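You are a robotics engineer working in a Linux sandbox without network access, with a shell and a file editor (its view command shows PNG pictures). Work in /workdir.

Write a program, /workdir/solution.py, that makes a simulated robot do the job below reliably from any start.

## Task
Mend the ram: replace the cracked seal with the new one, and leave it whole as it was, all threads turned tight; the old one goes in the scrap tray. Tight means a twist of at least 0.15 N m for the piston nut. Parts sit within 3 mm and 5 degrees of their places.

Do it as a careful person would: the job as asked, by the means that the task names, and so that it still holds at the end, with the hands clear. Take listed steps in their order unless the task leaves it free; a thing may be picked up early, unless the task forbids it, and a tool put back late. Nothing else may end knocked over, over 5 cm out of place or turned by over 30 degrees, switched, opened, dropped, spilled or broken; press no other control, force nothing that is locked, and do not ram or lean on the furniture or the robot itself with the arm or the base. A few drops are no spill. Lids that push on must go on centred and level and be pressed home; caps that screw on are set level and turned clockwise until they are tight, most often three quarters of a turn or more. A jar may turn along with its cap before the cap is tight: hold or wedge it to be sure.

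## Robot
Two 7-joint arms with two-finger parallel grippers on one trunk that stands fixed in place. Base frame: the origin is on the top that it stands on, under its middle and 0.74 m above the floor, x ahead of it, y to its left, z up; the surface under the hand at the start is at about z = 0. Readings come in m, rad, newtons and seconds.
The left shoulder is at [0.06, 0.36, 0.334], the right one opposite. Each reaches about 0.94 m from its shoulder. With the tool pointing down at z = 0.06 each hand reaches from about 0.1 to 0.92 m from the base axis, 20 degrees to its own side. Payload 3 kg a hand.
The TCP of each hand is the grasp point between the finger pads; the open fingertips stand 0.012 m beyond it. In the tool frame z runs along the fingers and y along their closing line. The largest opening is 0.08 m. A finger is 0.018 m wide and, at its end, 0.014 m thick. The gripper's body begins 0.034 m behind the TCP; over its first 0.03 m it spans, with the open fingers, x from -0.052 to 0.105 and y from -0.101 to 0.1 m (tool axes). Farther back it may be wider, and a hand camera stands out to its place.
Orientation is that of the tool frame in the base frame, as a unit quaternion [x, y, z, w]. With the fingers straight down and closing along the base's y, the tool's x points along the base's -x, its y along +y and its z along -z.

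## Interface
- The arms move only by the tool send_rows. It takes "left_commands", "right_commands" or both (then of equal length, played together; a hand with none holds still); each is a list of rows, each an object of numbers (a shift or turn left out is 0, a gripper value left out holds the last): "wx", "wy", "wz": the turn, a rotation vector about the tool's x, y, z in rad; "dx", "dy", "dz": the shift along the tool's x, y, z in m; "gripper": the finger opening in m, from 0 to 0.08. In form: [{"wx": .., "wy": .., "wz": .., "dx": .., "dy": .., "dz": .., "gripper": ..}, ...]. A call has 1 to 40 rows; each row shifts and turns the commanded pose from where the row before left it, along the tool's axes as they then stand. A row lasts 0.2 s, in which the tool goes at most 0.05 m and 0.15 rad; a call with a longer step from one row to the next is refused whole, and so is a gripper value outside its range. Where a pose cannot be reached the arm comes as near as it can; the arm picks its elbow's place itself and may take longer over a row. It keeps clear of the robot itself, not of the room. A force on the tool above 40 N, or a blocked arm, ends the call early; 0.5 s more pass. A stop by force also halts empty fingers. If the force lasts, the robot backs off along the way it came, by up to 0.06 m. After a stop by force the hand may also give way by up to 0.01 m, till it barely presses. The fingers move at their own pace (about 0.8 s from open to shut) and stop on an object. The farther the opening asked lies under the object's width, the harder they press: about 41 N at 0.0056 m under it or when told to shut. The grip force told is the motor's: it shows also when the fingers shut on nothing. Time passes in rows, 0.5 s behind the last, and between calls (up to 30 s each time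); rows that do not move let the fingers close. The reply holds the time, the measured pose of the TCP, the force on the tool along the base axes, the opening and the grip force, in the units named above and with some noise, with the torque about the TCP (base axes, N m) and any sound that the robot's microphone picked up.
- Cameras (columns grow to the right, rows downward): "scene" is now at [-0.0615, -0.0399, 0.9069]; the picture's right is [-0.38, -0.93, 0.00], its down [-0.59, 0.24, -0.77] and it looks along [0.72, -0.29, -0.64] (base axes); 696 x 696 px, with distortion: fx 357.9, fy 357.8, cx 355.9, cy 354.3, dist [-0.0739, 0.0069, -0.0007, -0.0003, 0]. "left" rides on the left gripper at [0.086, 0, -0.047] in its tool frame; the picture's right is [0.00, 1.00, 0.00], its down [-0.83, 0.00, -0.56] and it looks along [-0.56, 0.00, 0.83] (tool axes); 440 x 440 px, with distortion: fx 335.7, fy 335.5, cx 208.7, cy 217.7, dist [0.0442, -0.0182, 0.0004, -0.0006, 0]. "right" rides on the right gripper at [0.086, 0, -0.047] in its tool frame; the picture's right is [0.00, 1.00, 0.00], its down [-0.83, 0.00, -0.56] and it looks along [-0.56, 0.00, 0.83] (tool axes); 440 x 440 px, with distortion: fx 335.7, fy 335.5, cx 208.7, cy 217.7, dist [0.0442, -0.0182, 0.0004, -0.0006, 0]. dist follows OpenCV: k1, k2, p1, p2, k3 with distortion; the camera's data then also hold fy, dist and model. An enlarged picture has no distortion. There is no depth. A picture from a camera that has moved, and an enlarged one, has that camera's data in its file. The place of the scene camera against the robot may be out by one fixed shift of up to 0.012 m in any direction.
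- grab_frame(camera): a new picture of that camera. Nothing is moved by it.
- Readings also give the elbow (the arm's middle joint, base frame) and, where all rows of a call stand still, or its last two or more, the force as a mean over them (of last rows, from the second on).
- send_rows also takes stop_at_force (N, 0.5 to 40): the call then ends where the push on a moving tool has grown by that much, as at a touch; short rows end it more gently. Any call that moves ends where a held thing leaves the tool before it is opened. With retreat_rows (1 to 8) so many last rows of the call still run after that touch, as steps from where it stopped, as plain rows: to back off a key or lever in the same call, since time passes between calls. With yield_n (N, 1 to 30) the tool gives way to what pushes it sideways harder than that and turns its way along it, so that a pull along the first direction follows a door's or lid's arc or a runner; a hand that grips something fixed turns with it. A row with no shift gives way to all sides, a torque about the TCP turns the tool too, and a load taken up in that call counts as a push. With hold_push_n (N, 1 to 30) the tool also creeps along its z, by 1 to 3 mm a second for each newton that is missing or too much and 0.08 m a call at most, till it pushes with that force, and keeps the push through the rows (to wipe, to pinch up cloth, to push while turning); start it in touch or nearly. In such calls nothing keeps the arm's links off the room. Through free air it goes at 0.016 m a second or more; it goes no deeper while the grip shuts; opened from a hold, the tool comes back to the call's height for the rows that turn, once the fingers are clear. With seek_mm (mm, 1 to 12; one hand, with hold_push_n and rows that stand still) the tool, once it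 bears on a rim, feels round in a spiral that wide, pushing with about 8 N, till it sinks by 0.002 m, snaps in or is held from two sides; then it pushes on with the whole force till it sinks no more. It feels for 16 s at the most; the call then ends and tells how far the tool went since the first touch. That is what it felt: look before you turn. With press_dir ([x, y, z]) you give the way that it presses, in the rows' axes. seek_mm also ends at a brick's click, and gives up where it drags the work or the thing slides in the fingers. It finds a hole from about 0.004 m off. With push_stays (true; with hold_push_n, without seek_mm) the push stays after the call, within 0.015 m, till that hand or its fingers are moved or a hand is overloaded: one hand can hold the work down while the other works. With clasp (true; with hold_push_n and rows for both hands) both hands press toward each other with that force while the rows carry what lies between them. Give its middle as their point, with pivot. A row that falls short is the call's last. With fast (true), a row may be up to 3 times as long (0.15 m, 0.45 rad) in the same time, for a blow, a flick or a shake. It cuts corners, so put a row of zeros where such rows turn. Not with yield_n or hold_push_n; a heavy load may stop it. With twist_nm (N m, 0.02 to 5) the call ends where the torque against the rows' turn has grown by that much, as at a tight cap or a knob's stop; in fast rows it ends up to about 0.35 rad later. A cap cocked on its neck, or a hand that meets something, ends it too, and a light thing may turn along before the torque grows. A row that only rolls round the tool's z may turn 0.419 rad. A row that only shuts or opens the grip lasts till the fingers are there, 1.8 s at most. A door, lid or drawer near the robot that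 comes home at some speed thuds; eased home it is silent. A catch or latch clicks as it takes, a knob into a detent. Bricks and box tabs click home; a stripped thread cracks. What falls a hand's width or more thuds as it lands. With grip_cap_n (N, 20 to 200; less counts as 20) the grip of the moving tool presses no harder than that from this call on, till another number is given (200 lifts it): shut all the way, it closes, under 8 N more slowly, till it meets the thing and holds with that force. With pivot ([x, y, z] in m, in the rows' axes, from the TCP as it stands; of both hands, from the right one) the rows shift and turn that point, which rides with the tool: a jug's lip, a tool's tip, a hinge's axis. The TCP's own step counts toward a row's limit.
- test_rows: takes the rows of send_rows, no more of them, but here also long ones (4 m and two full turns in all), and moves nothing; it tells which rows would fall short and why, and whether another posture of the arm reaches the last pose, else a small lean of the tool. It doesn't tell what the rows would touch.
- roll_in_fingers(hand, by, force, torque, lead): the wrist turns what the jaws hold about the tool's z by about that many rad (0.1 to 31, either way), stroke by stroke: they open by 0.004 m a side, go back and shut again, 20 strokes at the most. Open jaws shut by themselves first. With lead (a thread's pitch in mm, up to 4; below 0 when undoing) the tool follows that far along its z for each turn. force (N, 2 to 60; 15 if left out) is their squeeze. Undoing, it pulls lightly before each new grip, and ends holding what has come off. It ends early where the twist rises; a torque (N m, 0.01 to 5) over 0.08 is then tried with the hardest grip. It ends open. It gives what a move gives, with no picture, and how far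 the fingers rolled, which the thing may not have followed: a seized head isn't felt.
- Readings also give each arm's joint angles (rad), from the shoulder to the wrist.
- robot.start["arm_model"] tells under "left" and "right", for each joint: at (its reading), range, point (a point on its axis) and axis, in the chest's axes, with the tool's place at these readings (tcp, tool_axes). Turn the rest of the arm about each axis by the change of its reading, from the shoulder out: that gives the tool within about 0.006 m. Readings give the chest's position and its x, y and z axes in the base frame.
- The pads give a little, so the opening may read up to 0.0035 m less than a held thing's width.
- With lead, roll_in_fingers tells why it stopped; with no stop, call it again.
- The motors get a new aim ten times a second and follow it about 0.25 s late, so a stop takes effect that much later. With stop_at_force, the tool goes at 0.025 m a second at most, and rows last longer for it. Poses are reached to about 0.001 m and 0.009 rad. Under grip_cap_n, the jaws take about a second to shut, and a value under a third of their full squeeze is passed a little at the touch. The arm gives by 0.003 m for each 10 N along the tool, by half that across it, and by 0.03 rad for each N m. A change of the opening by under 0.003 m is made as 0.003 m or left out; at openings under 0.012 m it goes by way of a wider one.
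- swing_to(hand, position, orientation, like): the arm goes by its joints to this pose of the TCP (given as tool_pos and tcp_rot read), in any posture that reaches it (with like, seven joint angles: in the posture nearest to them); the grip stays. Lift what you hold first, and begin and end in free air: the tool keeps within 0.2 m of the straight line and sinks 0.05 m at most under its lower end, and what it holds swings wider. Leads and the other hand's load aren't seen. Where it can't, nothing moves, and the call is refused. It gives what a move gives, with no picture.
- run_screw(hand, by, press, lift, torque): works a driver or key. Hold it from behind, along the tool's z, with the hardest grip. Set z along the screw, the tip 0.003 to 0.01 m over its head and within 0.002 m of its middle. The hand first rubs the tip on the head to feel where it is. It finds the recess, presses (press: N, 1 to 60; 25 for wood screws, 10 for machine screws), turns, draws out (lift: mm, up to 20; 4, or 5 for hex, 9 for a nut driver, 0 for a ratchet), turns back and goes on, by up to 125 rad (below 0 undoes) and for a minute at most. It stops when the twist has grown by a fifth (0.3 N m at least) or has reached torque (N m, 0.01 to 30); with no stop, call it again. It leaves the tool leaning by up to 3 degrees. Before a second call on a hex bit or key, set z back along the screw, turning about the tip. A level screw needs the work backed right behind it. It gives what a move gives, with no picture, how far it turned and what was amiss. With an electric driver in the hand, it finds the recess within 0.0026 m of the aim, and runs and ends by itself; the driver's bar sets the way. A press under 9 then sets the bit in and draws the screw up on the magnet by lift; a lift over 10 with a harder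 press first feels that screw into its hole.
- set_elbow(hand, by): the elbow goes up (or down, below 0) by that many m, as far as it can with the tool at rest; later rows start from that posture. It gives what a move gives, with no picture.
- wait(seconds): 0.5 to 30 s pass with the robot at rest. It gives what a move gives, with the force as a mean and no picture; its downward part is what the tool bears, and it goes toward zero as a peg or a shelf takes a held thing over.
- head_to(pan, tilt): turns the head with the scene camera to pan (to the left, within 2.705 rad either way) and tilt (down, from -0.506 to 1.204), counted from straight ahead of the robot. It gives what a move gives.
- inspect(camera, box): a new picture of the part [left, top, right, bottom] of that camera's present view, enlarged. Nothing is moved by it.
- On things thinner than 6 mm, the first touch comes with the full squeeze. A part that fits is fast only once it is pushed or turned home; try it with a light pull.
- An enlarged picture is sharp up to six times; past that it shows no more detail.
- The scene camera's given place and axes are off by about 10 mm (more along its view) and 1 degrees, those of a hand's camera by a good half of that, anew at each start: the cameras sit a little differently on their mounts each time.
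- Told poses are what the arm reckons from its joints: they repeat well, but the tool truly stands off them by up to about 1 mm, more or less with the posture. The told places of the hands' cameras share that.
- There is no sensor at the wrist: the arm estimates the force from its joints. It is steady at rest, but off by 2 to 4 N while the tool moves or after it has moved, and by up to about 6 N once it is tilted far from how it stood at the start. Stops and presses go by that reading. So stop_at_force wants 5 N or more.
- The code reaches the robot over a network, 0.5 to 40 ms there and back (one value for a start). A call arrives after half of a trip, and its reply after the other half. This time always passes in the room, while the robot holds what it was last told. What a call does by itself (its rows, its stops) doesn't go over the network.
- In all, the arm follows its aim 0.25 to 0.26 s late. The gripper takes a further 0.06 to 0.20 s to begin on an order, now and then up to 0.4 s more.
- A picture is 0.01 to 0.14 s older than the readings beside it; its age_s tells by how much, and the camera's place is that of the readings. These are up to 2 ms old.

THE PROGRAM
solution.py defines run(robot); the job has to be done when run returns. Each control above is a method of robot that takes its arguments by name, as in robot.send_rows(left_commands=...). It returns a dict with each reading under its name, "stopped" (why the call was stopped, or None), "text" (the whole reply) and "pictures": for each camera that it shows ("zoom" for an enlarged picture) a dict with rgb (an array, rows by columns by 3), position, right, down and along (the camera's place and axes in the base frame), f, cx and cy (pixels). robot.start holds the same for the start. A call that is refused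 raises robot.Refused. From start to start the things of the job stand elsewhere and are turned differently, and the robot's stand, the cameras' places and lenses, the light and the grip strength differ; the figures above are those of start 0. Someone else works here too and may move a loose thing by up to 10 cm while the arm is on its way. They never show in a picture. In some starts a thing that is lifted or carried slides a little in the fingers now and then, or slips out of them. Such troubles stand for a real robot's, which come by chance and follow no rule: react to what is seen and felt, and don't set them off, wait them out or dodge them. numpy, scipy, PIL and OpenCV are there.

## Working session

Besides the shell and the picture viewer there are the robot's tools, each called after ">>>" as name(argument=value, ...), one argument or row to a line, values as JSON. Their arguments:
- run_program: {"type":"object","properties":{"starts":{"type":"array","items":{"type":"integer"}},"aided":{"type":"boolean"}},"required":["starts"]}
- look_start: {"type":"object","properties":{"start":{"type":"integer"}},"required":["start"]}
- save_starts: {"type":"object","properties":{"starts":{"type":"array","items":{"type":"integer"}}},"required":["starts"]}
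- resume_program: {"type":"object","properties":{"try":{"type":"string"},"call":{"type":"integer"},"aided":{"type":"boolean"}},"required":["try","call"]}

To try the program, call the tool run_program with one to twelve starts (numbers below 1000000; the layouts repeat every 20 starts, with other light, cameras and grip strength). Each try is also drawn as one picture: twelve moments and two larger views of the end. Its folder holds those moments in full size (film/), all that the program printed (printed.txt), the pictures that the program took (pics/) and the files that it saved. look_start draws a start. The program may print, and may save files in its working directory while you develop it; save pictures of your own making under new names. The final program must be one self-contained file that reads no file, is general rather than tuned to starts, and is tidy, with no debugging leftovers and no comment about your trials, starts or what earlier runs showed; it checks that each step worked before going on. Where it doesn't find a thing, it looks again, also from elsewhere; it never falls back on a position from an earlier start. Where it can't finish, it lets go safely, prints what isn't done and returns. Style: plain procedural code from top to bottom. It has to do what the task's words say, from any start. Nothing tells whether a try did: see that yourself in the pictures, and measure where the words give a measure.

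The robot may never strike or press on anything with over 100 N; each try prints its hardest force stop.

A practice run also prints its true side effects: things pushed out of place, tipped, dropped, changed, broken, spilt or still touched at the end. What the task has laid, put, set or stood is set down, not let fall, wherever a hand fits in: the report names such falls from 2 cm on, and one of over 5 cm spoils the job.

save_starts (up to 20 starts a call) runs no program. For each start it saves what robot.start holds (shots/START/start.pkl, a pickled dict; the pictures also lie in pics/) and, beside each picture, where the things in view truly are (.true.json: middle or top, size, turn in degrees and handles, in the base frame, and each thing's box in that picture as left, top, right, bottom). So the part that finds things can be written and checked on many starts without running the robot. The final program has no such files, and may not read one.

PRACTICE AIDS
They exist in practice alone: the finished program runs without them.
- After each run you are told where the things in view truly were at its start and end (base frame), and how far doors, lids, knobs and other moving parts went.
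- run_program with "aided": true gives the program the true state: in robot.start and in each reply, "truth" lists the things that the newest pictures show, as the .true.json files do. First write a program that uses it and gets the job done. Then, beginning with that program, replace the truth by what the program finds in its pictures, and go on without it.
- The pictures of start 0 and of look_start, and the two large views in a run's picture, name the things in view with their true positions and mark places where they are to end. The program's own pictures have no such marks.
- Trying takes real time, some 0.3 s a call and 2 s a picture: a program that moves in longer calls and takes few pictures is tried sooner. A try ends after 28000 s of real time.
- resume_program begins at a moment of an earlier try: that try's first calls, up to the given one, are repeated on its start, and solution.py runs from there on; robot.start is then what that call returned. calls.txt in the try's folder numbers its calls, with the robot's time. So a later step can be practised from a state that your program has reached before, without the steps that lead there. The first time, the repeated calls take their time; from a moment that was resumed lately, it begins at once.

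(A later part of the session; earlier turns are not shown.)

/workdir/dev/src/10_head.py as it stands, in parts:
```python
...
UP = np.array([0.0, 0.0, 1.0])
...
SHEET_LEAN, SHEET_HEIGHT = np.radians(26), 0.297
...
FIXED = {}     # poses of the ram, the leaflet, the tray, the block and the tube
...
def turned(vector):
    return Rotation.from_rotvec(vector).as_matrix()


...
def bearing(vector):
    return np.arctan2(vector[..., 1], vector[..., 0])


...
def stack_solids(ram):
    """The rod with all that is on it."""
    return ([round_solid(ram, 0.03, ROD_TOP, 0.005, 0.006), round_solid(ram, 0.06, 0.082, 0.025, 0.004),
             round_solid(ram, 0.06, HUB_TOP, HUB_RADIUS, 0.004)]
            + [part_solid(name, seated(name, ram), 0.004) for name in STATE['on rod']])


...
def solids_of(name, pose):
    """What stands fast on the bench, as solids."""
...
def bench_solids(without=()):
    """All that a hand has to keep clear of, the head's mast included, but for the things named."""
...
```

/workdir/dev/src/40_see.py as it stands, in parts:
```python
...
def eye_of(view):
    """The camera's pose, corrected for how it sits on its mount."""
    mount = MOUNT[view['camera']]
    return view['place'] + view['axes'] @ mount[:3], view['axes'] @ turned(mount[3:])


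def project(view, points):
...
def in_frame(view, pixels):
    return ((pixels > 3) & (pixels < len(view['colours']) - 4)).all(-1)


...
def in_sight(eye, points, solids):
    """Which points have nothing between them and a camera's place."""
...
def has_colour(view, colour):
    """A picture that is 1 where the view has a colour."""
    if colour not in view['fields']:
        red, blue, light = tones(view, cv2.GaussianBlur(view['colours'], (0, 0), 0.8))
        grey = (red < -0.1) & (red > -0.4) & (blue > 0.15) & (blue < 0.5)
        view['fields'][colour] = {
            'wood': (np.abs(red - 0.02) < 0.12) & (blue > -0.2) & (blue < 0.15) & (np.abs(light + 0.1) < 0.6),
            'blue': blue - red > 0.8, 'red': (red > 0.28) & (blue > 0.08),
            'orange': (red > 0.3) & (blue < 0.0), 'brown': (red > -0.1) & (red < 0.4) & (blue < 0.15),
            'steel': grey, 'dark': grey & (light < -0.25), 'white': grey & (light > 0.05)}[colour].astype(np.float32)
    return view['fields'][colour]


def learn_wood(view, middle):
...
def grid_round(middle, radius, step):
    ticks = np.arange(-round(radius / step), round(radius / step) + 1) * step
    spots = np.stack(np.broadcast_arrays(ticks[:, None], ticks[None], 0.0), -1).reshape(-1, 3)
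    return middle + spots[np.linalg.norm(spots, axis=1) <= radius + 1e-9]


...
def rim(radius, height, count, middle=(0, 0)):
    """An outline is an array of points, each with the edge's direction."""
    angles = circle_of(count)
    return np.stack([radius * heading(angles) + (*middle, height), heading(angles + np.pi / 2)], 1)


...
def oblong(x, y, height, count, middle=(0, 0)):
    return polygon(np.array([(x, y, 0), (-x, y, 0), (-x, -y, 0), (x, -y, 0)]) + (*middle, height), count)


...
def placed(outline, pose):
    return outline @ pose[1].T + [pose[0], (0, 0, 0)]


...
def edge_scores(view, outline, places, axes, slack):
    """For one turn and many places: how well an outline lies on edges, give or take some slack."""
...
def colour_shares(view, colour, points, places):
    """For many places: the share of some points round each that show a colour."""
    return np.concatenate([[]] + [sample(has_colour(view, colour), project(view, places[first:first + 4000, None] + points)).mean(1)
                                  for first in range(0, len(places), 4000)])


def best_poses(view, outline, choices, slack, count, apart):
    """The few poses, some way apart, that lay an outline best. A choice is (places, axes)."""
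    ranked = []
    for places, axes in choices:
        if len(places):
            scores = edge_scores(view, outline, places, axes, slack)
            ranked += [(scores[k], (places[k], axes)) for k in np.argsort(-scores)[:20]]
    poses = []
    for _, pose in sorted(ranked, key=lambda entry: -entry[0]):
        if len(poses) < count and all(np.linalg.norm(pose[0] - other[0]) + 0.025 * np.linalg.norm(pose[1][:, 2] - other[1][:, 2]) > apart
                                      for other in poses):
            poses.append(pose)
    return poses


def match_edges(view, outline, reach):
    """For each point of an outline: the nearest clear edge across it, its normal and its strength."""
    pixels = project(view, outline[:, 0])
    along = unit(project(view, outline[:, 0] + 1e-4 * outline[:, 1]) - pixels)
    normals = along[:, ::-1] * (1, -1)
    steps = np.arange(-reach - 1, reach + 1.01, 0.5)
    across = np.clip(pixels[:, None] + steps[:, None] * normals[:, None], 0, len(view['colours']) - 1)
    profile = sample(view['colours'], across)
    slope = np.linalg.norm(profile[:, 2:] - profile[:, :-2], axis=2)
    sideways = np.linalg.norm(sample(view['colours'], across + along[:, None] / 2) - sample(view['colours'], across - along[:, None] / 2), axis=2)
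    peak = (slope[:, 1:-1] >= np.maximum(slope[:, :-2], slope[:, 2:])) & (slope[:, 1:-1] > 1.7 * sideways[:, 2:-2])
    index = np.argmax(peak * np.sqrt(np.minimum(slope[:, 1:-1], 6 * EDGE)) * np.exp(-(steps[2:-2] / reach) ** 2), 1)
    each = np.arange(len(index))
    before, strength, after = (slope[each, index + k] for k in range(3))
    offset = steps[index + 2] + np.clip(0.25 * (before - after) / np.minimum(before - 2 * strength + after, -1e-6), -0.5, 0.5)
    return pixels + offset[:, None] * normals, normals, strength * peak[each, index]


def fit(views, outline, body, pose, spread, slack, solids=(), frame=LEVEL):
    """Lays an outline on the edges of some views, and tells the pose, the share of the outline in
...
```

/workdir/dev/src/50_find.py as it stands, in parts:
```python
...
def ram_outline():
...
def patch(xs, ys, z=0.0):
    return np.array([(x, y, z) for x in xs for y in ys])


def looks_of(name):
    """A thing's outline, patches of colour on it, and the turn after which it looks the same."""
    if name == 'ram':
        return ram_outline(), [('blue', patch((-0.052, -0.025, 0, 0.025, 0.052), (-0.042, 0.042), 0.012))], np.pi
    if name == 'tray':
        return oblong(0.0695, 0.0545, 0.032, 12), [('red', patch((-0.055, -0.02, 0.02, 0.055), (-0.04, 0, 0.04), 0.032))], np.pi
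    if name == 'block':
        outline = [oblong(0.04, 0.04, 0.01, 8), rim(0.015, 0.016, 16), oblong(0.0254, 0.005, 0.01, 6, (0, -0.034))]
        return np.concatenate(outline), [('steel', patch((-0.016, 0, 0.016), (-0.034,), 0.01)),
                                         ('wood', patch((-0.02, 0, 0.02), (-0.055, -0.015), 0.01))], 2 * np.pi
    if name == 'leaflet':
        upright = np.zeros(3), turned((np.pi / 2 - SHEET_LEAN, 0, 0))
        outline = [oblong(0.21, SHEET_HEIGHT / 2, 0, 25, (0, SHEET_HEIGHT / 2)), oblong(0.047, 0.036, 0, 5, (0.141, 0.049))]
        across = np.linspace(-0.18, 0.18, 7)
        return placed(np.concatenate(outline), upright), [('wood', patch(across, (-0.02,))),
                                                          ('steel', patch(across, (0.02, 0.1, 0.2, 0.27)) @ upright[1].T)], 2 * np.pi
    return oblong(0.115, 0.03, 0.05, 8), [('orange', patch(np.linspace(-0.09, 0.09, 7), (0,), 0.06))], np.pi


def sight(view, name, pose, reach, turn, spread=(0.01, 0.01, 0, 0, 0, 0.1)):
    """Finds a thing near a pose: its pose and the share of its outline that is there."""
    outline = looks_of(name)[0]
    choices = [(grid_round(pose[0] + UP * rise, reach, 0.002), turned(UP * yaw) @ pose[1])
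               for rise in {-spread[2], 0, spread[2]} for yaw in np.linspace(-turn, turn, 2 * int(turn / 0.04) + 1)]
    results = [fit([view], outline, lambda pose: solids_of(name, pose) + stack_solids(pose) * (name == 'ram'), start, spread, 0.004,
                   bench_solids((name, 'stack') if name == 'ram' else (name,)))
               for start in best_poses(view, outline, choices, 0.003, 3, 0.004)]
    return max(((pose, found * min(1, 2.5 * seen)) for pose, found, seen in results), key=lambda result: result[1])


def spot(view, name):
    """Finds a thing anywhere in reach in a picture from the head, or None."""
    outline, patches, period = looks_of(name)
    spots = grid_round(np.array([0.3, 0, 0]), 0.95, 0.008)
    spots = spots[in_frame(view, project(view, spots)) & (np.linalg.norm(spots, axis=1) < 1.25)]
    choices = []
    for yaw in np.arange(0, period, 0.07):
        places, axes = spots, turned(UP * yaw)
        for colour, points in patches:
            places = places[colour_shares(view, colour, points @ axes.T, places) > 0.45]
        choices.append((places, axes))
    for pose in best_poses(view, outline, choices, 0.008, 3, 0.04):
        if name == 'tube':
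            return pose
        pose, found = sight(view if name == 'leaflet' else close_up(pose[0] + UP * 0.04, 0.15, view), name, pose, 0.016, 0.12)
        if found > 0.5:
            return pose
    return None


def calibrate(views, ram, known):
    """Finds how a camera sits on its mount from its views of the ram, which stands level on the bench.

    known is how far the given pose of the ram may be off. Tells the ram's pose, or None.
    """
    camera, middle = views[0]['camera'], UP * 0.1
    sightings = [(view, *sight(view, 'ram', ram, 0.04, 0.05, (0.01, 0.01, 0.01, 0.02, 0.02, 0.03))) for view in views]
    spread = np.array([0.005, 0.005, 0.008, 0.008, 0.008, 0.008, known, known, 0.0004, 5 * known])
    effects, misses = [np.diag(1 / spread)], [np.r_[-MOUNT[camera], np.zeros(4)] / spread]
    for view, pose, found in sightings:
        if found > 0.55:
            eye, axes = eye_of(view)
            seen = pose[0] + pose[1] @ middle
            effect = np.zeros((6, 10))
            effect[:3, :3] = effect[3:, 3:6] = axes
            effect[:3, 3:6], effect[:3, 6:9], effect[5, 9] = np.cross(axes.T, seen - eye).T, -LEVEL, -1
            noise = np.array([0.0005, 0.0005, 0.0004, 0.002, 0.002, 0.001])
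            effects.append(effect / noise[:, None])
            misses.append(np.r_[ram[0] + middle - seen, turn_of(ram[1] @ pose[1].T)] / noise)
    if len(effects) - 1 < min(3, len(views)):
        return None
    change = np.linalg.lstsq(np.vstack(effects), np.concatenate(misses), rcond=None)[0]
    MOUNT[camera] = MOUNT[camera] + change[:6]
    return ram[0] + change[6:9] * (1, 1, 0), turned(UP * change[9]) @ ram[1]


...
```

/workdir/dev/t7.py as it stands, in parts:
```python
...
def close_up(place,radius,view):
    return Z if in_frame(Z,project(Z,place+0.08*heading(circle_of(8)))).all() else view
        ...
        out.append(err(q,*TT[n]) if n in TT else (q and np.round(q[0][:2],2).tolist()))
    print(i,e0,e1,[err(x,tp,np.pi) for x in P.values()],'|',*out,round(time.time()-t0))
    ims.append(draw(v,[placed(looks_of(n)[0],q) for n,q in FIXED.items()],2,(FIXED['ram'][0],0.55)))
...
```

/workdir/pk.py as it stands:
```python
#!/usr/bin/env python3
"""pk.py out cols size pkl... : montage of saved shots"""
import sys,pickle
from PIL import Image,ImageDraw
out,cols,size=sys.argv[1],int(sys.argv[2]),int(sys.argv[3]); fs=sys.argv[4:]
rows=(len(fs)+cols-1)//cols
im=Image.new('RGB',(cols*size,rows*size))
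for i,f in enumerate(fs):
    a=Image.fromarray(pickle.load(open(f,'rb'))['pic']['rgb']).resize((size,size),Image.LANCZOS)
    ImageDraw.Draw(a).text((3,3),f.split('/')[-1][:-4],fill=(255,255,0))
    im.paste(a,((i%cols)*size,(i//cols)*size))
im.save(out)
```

View /workdir/v/a.png

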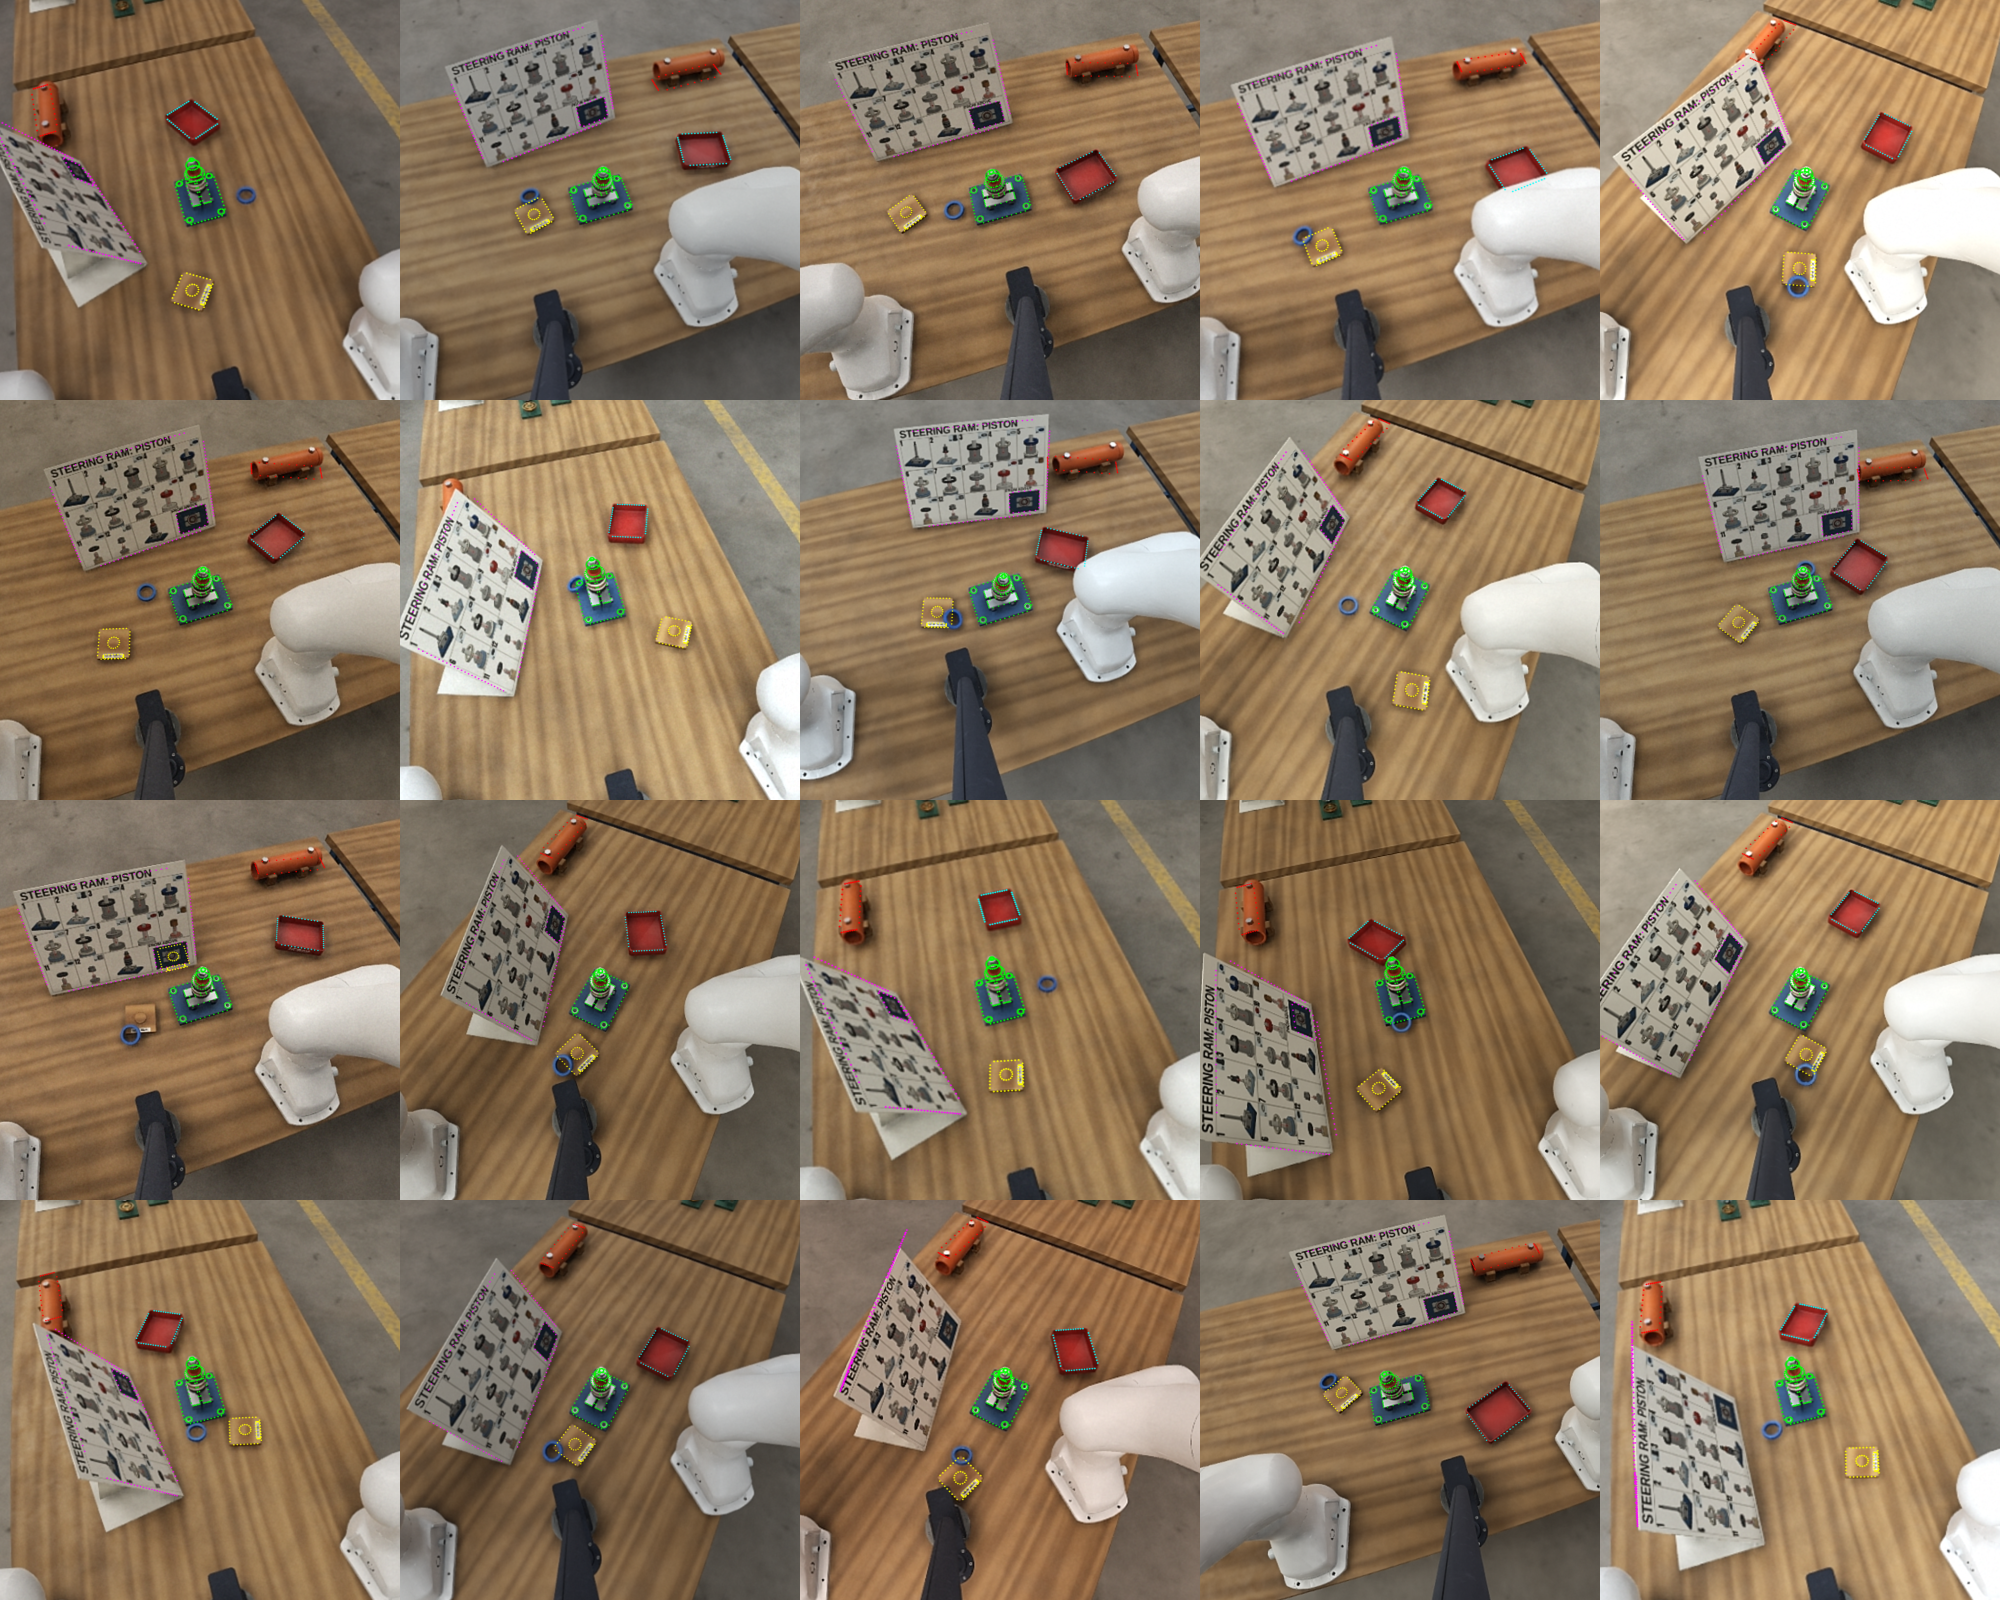

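```bash
cd /workdir && python - <<'EOF'
s=open('dev/src/50_find.py').read()
i=s.index('def looks_of'); j=s.index('def sight(')
s=s[:i]+'''def looks_of(name):
    """A thing's outline, its patches of colour (with the share that has to show), and the turn
    after which it looks the same."""
    if name == 'ram':
        return ram_outline(), [('blue', patch((-0.052, -0.025, 0, 0.025, 0.052), (-0.042, 0.042), 0.012), 0.45)], np.pi
    if name == 'tray':
        return oblong(0.0695, 0.0545, 0.032, 12), [('red', patch((-0.055, -0.02, 0.02, 0.055), (-0.04, 0, 0.04), 0.032), 0.45)], np.pi
    if name == 'block':
        outline = [oblong(0.04, 0.04, 0.01, 8), rim(0.015, 0.016, 16), oblong(0.0254, 0.005, 0.01, 6, (0, -0.034))]
        return np.concatenate(outline), [('steel', patch((-0.02, -0.01, 0, 0.01, 0.02), (-0.034,), 0.01), 0.15),
                                         ('wood', patch((-0.02, 0, 0.02), (-0.06, -0.015, 0.01, 0.03), 0.01), 0.55)], 2 * np.pi
    if name == 'leaflet':
        upright = np.zeros(3), turned((np.pi / 2 - SHEET_LEAN, 0, 0))
        outline = [oblong(0.21, SHEET_HEIGHT / 2, 0, 25, (0, SHEET_HEIGHT / 2)), oblong(0.047, 0.036, 0, 5, (0.141, 0.049))]
        across = np.linspace(-0.18, 0.18, 7)
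        return placed(np.concatenate(outline), upright), [
            ('wood', patch(across, (-0.02,)), 0.45), ('steel', patch(across, (0.02, 0.1, 0.2, 0.27)) @ upright[1].T, 0.6)], 2 * np.pi
    return oblong(0.115, 0.03, 0.05, 8), [('orange', patch(np.linspace(-0.09, 0.09, 7), (0,), 0.06), 0.25)], np.pi


'''+s[j:]
i=s.index('def spot('); j=s.index('def calibrate(')
s=s[:i]+'''def bench_spots(view, step):
    spots = grid_round(np.array([0.3, 0, 0]), 0.95, step)
    return spots[in_frame(view, project(view, spots)) & (np.linalg.norm(spots, axis=1) < 1.25)]


def spot(view, name):
    """Finds a thing anywhere in reach in a picture from the head, or None."""
    outline, patches, period = looks_of(name)
    spots, choices = bench_spots(view, 0.008), []
    for colour, _, _ in patches:
        spots = spots[colour_shares(view, colour, grid_round(UP * 0.02, 0.048, 0.012), spots) > 0.005]
    spots = spots[in_sight(eye_of(view)[0], spots + UP * 0.02, bench_solids((name, 'stack'))) | (name == 'tube')]
    for yaw in np.arange(0, period, 0.07):
        axes = turned(UP * yaw)
        places = spots[(spots - FIXED['ram'][0]) @ axes[:, 1] > 0] if name == 'leaflet' else spots
        for colour, points, share in patches:
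            places = places[colour_shares(view, colour, points @ axes.T, places) > share]
        choices.append((places, axes))
    best = None, 0.5
    for pose in best_poses(view, outline, choices, 0.008, 3, 0.03):
        if name == 'tube':
            return pose
        best = max(best, sight(view if name == 'leaflet' else close_up(pose[0] + UP * 0.04, 0.15, view), name, pose, 0.016, 0.12),
                   key=lambda result: result[1])
        if best[1] > 0.7 and name != 'leaflet':
            break
    return best[0]


'''+s[j:]
open('dev/src/50_find.py','w').write(s)
EOF
python dev/t7.py | cut -d'|' -f2
```

```text
 ([-3.0, 0.1], 0.5) ([-1.0, 1.1], -0.3) ([-1.2, 1.2], 0.4) [1.01, 0.33] 12
 ([3.9, 2.8], -0.0) ([-0.3, 3.8], -0.4) ([-0.9, 0.3], -0.2) [0.6, -0.6] 10
 ([5.5, 0.3], -0.1) ([-2.0, -0.8], -0.3) ([0.6, 0.9], 0.1) [0.62, -0.42] 10
 ([5.0, 1.3], -0.3) ([-2.5, 2.0], -0.0) ([1.0, -0.1], -0.1) [0.66, -0.65] 11
 ([1.2, -3.2], 1.4) ([-5.0, 0.1], -1.8) ([1.8, 1.9], -0.2) [0.88, -0.3] 10
 ([4.8, 0.8], 0.5) ([-0.8, -0.7], -0.1) ([-0.1, -0.4], -0.4) [0.63, -0.62] 12
 ([5.0, 2.5], 0.0) ([-0.3, -2.9], -0.0) ([1.1, -0.2], -0.2) [1.09, 0.3] 10
 ([3.1, -0.8], -0.4) ([-1.7, 2.0], 0.5) ([-1.7, -0.2], -0.8) [0.53, -0.55] 10
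 ([2.6, -3.4], 2.5) ([1.8, -0.7], 0.7) ([1.1, -2.3], 0.7) [0.88, -0.3] 10
 ([-0.8, 0.2], 1.6) ([-0.9, -1.6], 0.3) ([-1.0, 0.2], 0.4) [0.62, -0.62] 12
 ([4.6, 0.7], -0.3) ([1.7, 2.2], 0.6) ([0.3, -1.2], -0.4) [0.64, -0.64] 11
 ([4.8, -0.6], 0.6) ([2.3, 1.1], 0.5) ([0.1, 0.3], 0.9) [0.89, -0.22] 11
 ([1.6, -0.3], 0.7) ([-1.0, 1.1], -0.7) ([1.0, -0.5], 0.6) [1.01, 0.32] 11
 ([-7.6, -9.9], 1.0) ([-2.4, -0.1], -0.6) ([1.1, -0.1], 0.4) [1.0, 0.33] 10
 ([2.8, 1.9], -0.0) ([-1.8, -1.0], -0.5) ([1.9, 0.2], 0.0) [0.88, -0.22] 11
 ([139.2, -28.3], 31.6) ([-0.6, -0.3], 0.6) ([0.6, -1.9], 0.1) [1.06, 0.31] 10
 ([0.1, 2.4], -0.4) ([-17.5, 15.3], -0.4) ([1.4, 0.8], 179.7) [0.86, -0.2] 9
 ([-2.8, 1.7], 0.9) ([0.4, 1.8], 0.6) ([-0.8, -1.8], 1.2) [0.88, -0.29] 10
 ([4.0, 0.1], 0.0) ([-4.4, 3.2], -0.7) ([0.6, 1.4], -0.5) [0.67, -0.34] 11
 ([0.4, 0.5], 0.6) ([-2.5, -0.1], 0.0) ([-0.1, -1.3], 0.3) [1.01, 0.31] 11
```

```bash
cd /workdir && python - <<'EOF'
s=open('dev/src/50_find.py').read()
s=s.replace("""        return oblong(0.0695, 0.0545, 0.032, 12), [('red', patch((-0.055, -0.02, 0.02, 0.055), (-0.04, 0, 0.04), 0.032), 0.45)], np.pi
""","""        outline = [oblong(0.0695, 0.0545, 0.032, 12), oblong(0.07, 0.055, 0.001, 8)]
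        return np.concatenate(outline), [('red', patch((-0.055, -0.02, 0.02, 0.055), (-0.04, 0, 0.04), 0.032), 0.45)], np.pi
""")
s=s.replace("""            ('wood', patch(across, (-0.02,)), 0.45), ('steel', patch(across, (0.02, 0.1, 0.2, 0.27)) @ upright[1].T, 0.6)], 2 * np.pi""",
"""            ('wood', patch(across, (-0.02,)), 0.45), ('steel', patch(across, (0.02, 0.1, 0.2, 0.27)) @ upright[1].T, 0.6),
            ('dark', patch((0.108, 0.14, 0.172), (0.025, 0.073)) @ upright[1].T, 0.6)], 2 * np.pi""")
s=s.replace("    for colour, _, _ in patches:\n","    for colour, _, _ in patches[:2]:\n").replace("name, pose, 0.016, 0.12)","name, pose, 0.028, 0.12)")
open('dev/src/50_find.py','w').write(s)
s=open('dev/src/40_see.py').read()
s=s.replace("'dark': grey & (light < -0.25)","'dark': (red < -0.1) & (blue > 0.15) & (light < -0.3)")
open('dev/src/40_see.py','w').write(s)
EOF
python dev/t7.py | cut -d'|' -f2
```

```text
 ([-3.0, 0.1], 0.5) ([-0.9, 1.1], -0.4) ([-1.2, 1.2], 0.4) [1.01, 0.33] 11
 ([3.7, 2.6], 0.1) ([-13.5, 18.7], 88.5) ([-0.9, 0.3], -0.2) [0.6, -0.6] 10
 ([5.5, 0.3], -0.1) ([-7.3, -1.9], -0.3) ([0.6, 0.9], 0.1) [0.62, -0.42] 10
 ([5.0, 1.3], -0.3) ([-2.5, 2.2], -0.1) ([1.0, -0.1], -0.1) [0.66, -0.65] 10
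 ([4.5, 0.8], -0.5) ([-5.1, 0.1], -1.9) ([1.8, 1.9], -0.2) [0.88, -0.3] 10
 ([4.8, 0.8], 0.5) ([-0.8, -1.0], 0.6) ([-0.1, -0.4], -0.4) [0.63, -0.62] 11
 ([5.0, 2.5], 0.0) ([-0.1, -2.7], -0.3) ([1.1, -0.2], -0.2) [1.09, 0.3] 10
 ([3.1, -0.8], -0.4) ([-1.4, 1.5], 0.2) ([-1.7, -0.2], -0.8) [0.53, -0.55] 11
 ([2.6, -3.4], 2.5) ([2.2, -0.6], 0.9) ([1.1, -2.3], 0.7) [0.88, -0.3] 11
 ([1.3, -0.0], 1.5) ([-0.7, -1.8], 0.3) ([-1.0, 0.2], 0.4) [0.62, -0.62] 11
 ([4.6, 0.7], -0.3) ([2.0, 2.0], 0.8) ([0.3, -1.2], -0.4) [0.64, -0.64] 11
 ([4.8, -0.6], 0.6) ([1.3, -3.2], 0.4) ([0.1, 0.3], 0.9) [0.89, -0.22] 10
 ([0.6, -0.8], 0.6) ([-1.0, -2.8], -0.6) ([1.0, -0.5], 0.6) [1.01, 0.32] 11
 ([2.9, -2.2], 2.3) ([-0.7, -0.2], -0.6) ([-0.4, 0.5], 0.6) [1.01, 0.33] 10
 ([16.8, 5.4], 1.0) ([-1.8, -1.5], -0.7) ([1.9, 0.2], 0.0) [0.88, -0.22] 10
 ([-3.0, -0.7], 0.4) ([-0.3, -0.1], 0.5) ([0.6, -1.9], 0.1) [1.06, 0.31] 11
 ([0.1, 2.4], -0.4) ([-22.3, -2.5], 89.6) ([1.4, 0.8], 179.7) [0.86, -0.2] 11
 ([-2.8, 1.7], 0.9) ([-0.2, 1.9], 0.6) ([-0.8, -1.8], 1.2) [0.88, -0.29] 10
 ([3.9, 0.1], 0.0) ([-7.6, 2.1], -0.7) ([0.6, 1.4], -0.5) [0.67, -0.34] 11
 ([0.4, 0.5], 0.6) ([-2.5, -0.0], -0.2) ([-0.1, -1.3], 0.3) [1.01, 0.31] 11
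```

```bash
cd /workdir && python - <<'EOF'
s=open('dev/src/40_see.py').read()
i=s.index('def best_poses'); j=s.index('def match_edges')
s=s[:i]+'''def colour_scores(view, patches, places, axes):
    """A patch is a colour, points of a thing that show it, and the share of them that has to."""
    return np.mean([colour_shares(view, colour, points @ axes.T, places) for colour, points, _ in patches], 0)


def best_poses(view, outline, patches, choices, slack, count, apart):
    """The few poses, some way apart, that lay an outline and its colours best. A choice is (places, axes)."""
    ranked = []
    for places, axes in choices:
        for colour, points, share in patches:
            places = places[colour_shares(view, colour, points @ axes.T, places) > share]
        if len(places):
            scores = edge_scores(view, outline, places, axes, slack) + 0.5 * colour_scores(view, patches, places, axes)
            ranked += [(scores[k], (places[k], axes)) for k in np.argsort(-scores)[:20]]
    poses = []
    for _, pose in sorted(ranked, key=lambda entry: -entry[0]):
        if len(poses) < count and all(np.linalg.norm(pose[0] - other[0]) + 0.025 * np.linalg.norm(pose[1][:, 2] - other[1][:, 2]) > apart
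                                      for other in poses):
            poses.append(pose)
    return poses


'''+s[j:]
open('dev/src/40_see.py','w').write(s)
s=open('dev/src/50_find.py').read()
s=s.replace("""        outline = [oblong(0.0695, 0.0545, 0.032, 12), oblong(0.07, 0.055, 0.001, 8)]
        return np.concatenate(outline), [('red', patch((-0.055, -0.02, 0.02, 0.055), (-0.04, 0, 0.04), 0.032), 0.45)], np.pi
""","""        walls = np.concatenate([oblong(0.066, 0.051, height, 5)[:, 0] for height in (0.002, 0.031)])
        return oblong(0.0695, 0.0545, 0.032, 12), [('red', walls, 0.45)], np.pi
""")
i=s.index('def sight('); j=s.index('def bench_spots(')
s=s[:i]+'''def sight(view, name, pose, reach, turn, spread=(0.01, 0.01, 0, 0, 0, 0.1)):
    """Finds a thing near a pose; tells how well it matches (from 0 to 1) and its pose."""
    outline, patches, _ = looks_of(name)
    choices = [(grid_round(pose[0] + UP * rise, reach, 0.002), turned(UP * yaw) @ pose[1])
               for rise in {-spread[2], 0, spread[2]} for yaw in np.linspace(-turn, turn, 2 * int(turn / 0.04) + 1)]
    others, results = bench_solids((name, 'stack') if name == 'ram' else (name,)), [(0.0, None)]
    for start in best_poses(view, outline, patches, choices, 0.003, 3, 0.004):
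        pose, found, seen = fit([view], outline, lambda pose: solids_of(name, pose) + stack_solids(pose) * (name == 'ram'),
                                start, spread, 0.004, others)
        results.append((min(1, 2.5 * seen) * (found + colour_scores(view, patches, pose[0][None], pose[1])[0]) / 2, pose))
    return best_of(results)


def best_of(results):
    return max(results, key=lambda result: result[0])


'''+s[j:]
i=s.index("    for yaw in np.arange(0, period, 0.07):"); j=s.index('def calibrate(')
s=s[:i]+'''    for axes in turned(UP * np.arange(0, period, 0.07)[:, None]):
        choices.append((spots[(spots - FIXED['ram'][0]) @ axes[:, 1] > 0] if name == 'leaflet' else spots, axes))
    best = 0.55, None
    for pose in best_poses(view, outline, patches, choices, 0.008, 3, 0.03):
        if name == 'tube':
            return pose
        best = best_of([best, sight(view if name == 'leaflet' else close_up(pose[0] + UP * 0.04, 0.15, view), name, pose, 0.02, 0.12)])
        if best[0] > 0.75 and name != 'leaflet':
            break
    return best[1]


'''+s[j:]
s=s.replace("""    for view, pose, found in sightings:
        if found > 0.55:""","""    for view, match, pose in sightings:
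        if match > 0.65:""")
open('dev/src/50_find.py','w').write(s)
s=open('dev/t7.py').read()
s=s.replace("ims=[]\n","ims=[]\n_s=sight; Q=[]\ndef sight(v,n,*a):\n    r=_s(v,n,*a); Q.append(n[0]+f'{r[0]:.2f}'[1:]); return r\n",1).replace("round(time.time()-t0))","round(time.time()-t0),*Q); Q.clear()")
open('dev/t7.py','w').write(s)
EOF
python dev/t7.py | cut -d'|' -f2
```

```text
Traceback (most recent call last):
  File "/workdir/dev/t7.py", line 13, in <module>
    P={h:calibrate(vs,p,0.03) for h,vs in (('right',V[2:6]),('left',V[7:11]))}
         ~~~~~~~~~^^^^^^^^^^^
  File "/workdir/dev/src/50_find.py", line 86, in calibrate
    sightings = [(view, *sight(view, 'ram', ram, 0.04, 0.05, (0.01, 0.01, 0.01, 0.02, 0.02, 0.03))) for view in views]
                         ~~~~~^^^^^^^^^^^^^^^^^^^^^^^^^^^^^^^^^^^^^^^^^^^^^^^^^^^^^^^^^^^^^^^^^^^^
  File "/workdir/dev/t7.py", line 8, in sight
    r=_s(v,n,*a); Q.append(n[0]+f'{r[0]:.2f}'[1:]); return r
  File "/workdir/dev/src/50_find.py", line 45, in sight
    for start in best_poses(view, outline, patches, choices, 0.003, 3, 0.004):
                 ~~~~~~~~~~^^^^^^^^^^^^^^^^^^^^^^^^^^^^^^^^^^^^^^^^^^^^^^^^^^
  File "/workdir/dev/src/40_see.py", line 174, in best_poses
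    places = places[colour_shares(view, colour, points @ axes.T, places) > share]
                    ~~~~~~~~~~~~~^^^^^^^^^^^^^^^^^^^^^^^^^^^^^^^^^^^^^^^
  File "/workdir/dev/src/40_see.py", line 160, in colour_shares
    return np.concatenate([[]] + [sample(has_colour(view, colour), project(view, places[first:first + 4000, None] + points)).mean(1)
                                         ~~~~~~~~~~^^^^^^^^^^^^^^
  File "/workdir/dev/src/40_see.py", line 82, in has_colour
    red, blue, light = tones(view, cv2.GaussianBlur(view['colours'], (0, 0), 0.8))
                       ~~~~~^^^^^^^^^^^^^^^^^^^^^^^^^^^^^^^^^^^^^^^^^^^^^^^^^^^^^^
  File "/workdir/dev/src/40_see.py", line 75, in tones
    red, green, blue = np.moveaxis(colours - WOOD[view['camera']], -1, 0)
                                             ~~~~^^^^^^^^^^^^^^^^
KeyError: 'right'
```

```bash
cd /workdir && python - <<'EOF'
s=open('dev/t7.py').read()
s=s.replace("    P={h:","    learn_wood(V[2],p[0]); learn_wood(V[7],p[0]); P={h:")
open('dev/t7.py','w').write(s)
EOF
python dev/t7.py | cut -d'|' -f2
```

```text
 ([-2.5, 0.3], 0.5) ([-1.0, 1.0], -0.3) ([-1.2, 1.3], 0.4) [1.0, 0.31] 7 r.82 r.93 r.87 r.85 r.85 r.84 r.82 r.82 r.96 r.97 r.95 l.80 l.75 l.66 t.92 b.94
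 ([3.7, 2.9], -0.1) ([-0.4, 3.8], -0.4) ([-0.9, 0.3], -0.2) [0.64, -0.64] 7 r.82 r.87 r.86 r.85 r.86 r.81 r.86 r.91 r.80 r.82 r.86 l.88 l.85 l.62 t.77 b.92
 ([4.4, 0.2], -0.1) ([-7.3, -1.4], -0.1) ([0.4, -0.0], 0.1) [0.64, -0.44] 8 r.81 r.81 r.98 r.85 r.79 r.81 r.97 r.85 r.87 r.80 r.82 l.89 l.77 l.64 t.74 t.74 t.45 b.96
 ([4.9, 0.5], -0.2) ([-2.4, 2.2], 0.1) ([1.2, -0.7], 0.1) [0.64, -0.64] 8 r.83 r.84 r.86 r.92 r.88 r.87 r.87 r.92 r.81 r.80 r.85 l.88 l.83 l.61 t.57 t.55 t.51 b.92
 ([1.3, -3.3], 1.5) ([-6.4, -1.3], -0.8) ([1.8, 1.9], -0.2) [0.85, -0.32] 7 r.81 r.92 r.84 r.93 r.96 r.87 r.82 r.87 r.85 r.85 r.92 l.85 l.86 l.67 t.87 b.94
 ([4.8, 0.8], 0.5) ([-0.6, -0.8], -0.1) ([-0.0, -0.4], -0.3) [0.64, -0.64] 8 r.80 r.86 r.86 r.84 r.86 r.80 r.87 r.87 r.79 r.80 r.86 l.88 l.79 l.60 t.87 b.97
 ([4.6, 2.3], 0.1) ([-0.9, -2.6], 0.0) ([1.4, -0.0], 0.4) [1.09, 0.3] 6 r.89 r.93 r.81 r.80 r.84 r.81 r.78 r.81 r.91 r.95 r.94 l.79 l.77 l.69 t.93 b.95
 ([3.1, -0.8], -0.4) ([-1.9, 2.3], 0.2) ([-1.7, -0.1], -0.6) [0.54, -0.59] 7 r.85 r.87 r.90 r.86 r.87 r.87 r.86 r.82 r.92 r.87 r.87 l.88 l.81 l.86 t.85 b.96
 ([2.3, -3.3], 2.5) ([2.0, -0.7], 0.7) ([1.0, -2.3], 0.7) [0.88, -0.3] 7 r.77 r.90 r.81 r.90 r.96 r.86 r.80 r.89 r.89 r.89 r.90 l.84 l.78 l.69 t.91 b.00
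 ([1.2, -0.3], 1.6) ([-0.9, -1.7], 0.3) ([-1.0, 0.2], 0.4) [0.64, -0.63] 8 r.76 r.86 r.86 r.81 r.81 r.81 r.86 r.91 r.81 r.81 r.86 l.86 l.89 l.61 t.94 b.97
 ([4.6, 0.8], -0.1) ([-0.2, -3.3], 0.4) ([331.3, -782.6], 99.7) [0.67, -0.65] 8 r.82 r.86 r.86 r.82 r.83 r.82 r.84 r.90 r.76 r.78 r.86 l.92 l.78 l.63 t.95 b.76
 ([4.8, -0.6], 0.6) ([1.3, -3.2], 0.5) ([0.1, 0.2], 1.0) [0.88, -0.22] 8 r.80 r.84 r.82 r.81 r.96 r.82 r.79 r.80 r.80 r.81 r.84 l.84 l.68 l.66 t.97 b.94
 ([1.7, -0.3], 0.7) ([-1.0, 1.1], -0.7) ([1.0, -0.5], 0.6) [1.01, 0.3] 7 r.85 r.95 r.81 r.83 r.84 r.85 r.80 r.82 r.94 r.97 r.95 l.79 l.69 l.69 t.94 b.97
 ([-0.1, -2.1], 1.5) ([-2.6, -0.0], -0.6) ([1.4, -0.2], 0.6) [1.0, 0.3] 7 r.94 r.95 r.85 r.84 r.88 r.86 r.80 r.82 r.94 r.96 r.94 l.78 l.77 l.67 t.88 b.97
 ([3.0, 1.1], 0.0) ([-2.6, -0.6], -0.7) ([2.2, 0.1], -0.1) [0.84, -0.22] 8 r.79 r.85 r.83 r.82 r.96 r.86 r.86 r.80 r.78 r.88 r.86 l.85 l.84 l.56 t.83 b.84
 ([-2.6, -0.9], 0.4) ([-1.1, -0.3], 0.6) ([0.9, -1.7], 0.1) [1.01, 0.28] 8 r.90 r.96 r.87 r.87 r.84 r.84 r.79 r.82 r.92 r.96 r.95 l.78 l.64 l.69 t.89 b.96
 ([-2.3, -0.8], 1.1) ([-3.4, -0.9], -0.4) ([1.0, 0.7], 0.5) [0.85, -0.21] 8 r.68 r.63 r.52 r.79 r.83 r.80 r.95 r.92 r.82 r.79 r.82 r.85 r.84 l.80 l.68 l.52 t.89 b.91
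 ([-3.5, 1.2], 1.2) ([0.3, 1.9], 0.6) ([-0.7, -1.8], 1.3) [0.85, -0.27] 7 r.82 r.90 r.86 r.99 r.98 r.87 r.81 r.86 r.90 r.89 r.91 l.84 l.81 l.67 t.90 b.91
 ([5.2, -0.4], 0.2) ([-4.4, 1.4], -1.5) ([0.8, 2.0], -0.3) [0.67, -0.34] 8 r.85 r.85 r.82 r.80 r.93 r.96 r.86 r.85 r.87 r.81 r.86 l.91 l.84 l.62 t.93 b.94
 ([0.4, 0.5], 0.6) ([-2.4, -0.0], 0.1) ([-0.1, -1.3], 0.3) [1.01, 0.29] 7 r.92 r.95 r.88 r.88 r.90 r.91 r.81 r.82 r.94 r.97 r.95 l.82 l.77 l.69 t.88 b.96
```

```bash
cd /workdir && python - <<'EOF'
s=open('dev/src/50_find.py').read()
s=s.replace("""    spots = spots[in_sight(""","""    if name == 'block':
        spots = spots[np.linalg.norm(spots - FIXED['ram'][0], axis=1) < 0.5]
    spots = spots[in_sight(""")
s=s.replace("choices, 0.008, 3, 0.03):","choices, 0.008, 4, 0.03):").replace("if best[0] > 0.75 and","if best[0] > 0.82 and")
s=s.replace("def sight(view, name, pose, reach, turn, spread=(0.01, 0.01, 0, 0, 0, 0.1)):","def sight(view, name, pose, reach, turn):")
s=s.replace("""    outline, patches, _ = looks_of(name)
    choices = [(grid""","""    outline, patches, _ = looks_of(name)
    spread = (0.01, 0.01, 0.01, 0.02, 0.02, 0.05) if name == 'ram' else (0.01, 0.01, 0, 0, 0, 0.1)
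    choices = [(grid""")
s=s.replace("0.04, 0.05, (0.01, 0.01, 0.01, 0.02, 0.02, 0.03)))","0.04, 0.05))")
s=s.replace("""    camera, middle = views[0]['camera'], UP * 0.1
""","""    camera, middle = views[0]['camera'], UP * 0.1
    ram = ram[0] * (1, 1, 0), turned(UP * bearing(ram[1][:, 0]))
""")
open('dev/src/50_find.py','w').write(s)
EOF
python dev/t7.py | cut -d'|' -f2 | sed -n '4p;11p;17p'; ls runs/010_start0/*.pkl | xargs -n1 basename | tr '\n' ' '; python pk.py v/a.png 6 320 $(ls runs/010_start0/*_laidz.pkl runs/010_start0/*_held*.pkl runs/010_start0/*_above*.pkl| head -30)
```

```text
 ([4.7, 0.6], -0.2) ([9.7, 1.6], -4.7) ([1.1, -0.6], 0.3) [0.64, -0.64] 7 r.85 r.85 r.87 r.92 r.87 r.87 r.87 r.91 r.81 r.80 r.85 l.88 l.84 l.61 l.62 t.61 t.55 t.51 t.39 b.92
 ([4.3, 0.4], -0.1) ([1.0, 0.7], 0.7) ([0.3, -1.2], -0.4) [0.64, -0.64] 7 r.86 r.86 r.86 r.82 r.83 r.82 r.84 r.90 r.76 r.78 r.86 l.89 l.78 l.63 l.57 t.91 b.83
 ([-2.5, -0.8], 1.1) ([-3.5, -1.3], -0.4) ([1.0, 0.8], 0.5) [0.88, -0.22] 7 r.79 r.65 r.56 r.33 r.80 r.83 r.81 r.95 r.92 r.82 r.80 r.82 r.85 r.85 l.79 l.66 l.52 l.65 t.90 b.91
s001_cal.pkl s002_calz.pkl s003_cal.pkl s004_calz.pkl s005_cal.pkl s006_calz.pkl s007_cal.pkl s008_calz.pkl s009_cal.pkl s010_calz.pkl s011_cal.pkl s012_calz.pkl s013_cal.pkl s014_calz.pkl s015_cal.pkl s016_calz.pkl s017_nutheld.pkl s018_nutlaid.pkl s019_nutlaidz.pkl s020_above.pkl s021_off.pkl s022_laid.pkl s023_laidz.pkl s024_above.pkl s025_off.pkl s026_laid.pkl s027_laidz.pkl s028_above.pkl s029_off.pkl s030_laid.pkl s031_laidz.pkl s032_above.pkl s033_off.pkl s034_laid.pkl s035_laidz.pkl s036_above.pkl s037_off.pkl s038_laid.pkl s039_laidz.pkl s040_above.pkl s041_off.pkl s042_laid.pkl s043_laidz.pkl s044_above.pkl s045_pre.pkl s046_off.pkl s047_bare.pkl s048_laid.pkl s049_laidz.pkl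 s050_bare.pkl s051_barez.pkl s052_bare.pkl s053_barez.pkl s054_above.pkl s055_abovez.pkl s056_laid.pkl s057_laidz.pkl s058_find.pkl s059_held.pkl s060_above.pkl s061_find.pkl s062_held.pkl s063_above.pkl s064_find.pkl s065_held.pkl s066_above.pkl s067_find.pkl s068_held.pkl s069_above.pkl s070_find.pkl s071_held.pkl s072_above.pkl s073_find.pkl s074_held.pkl s075_above.pkl s076_find.pkl s077_held.pkl s078_above.pkl 
```

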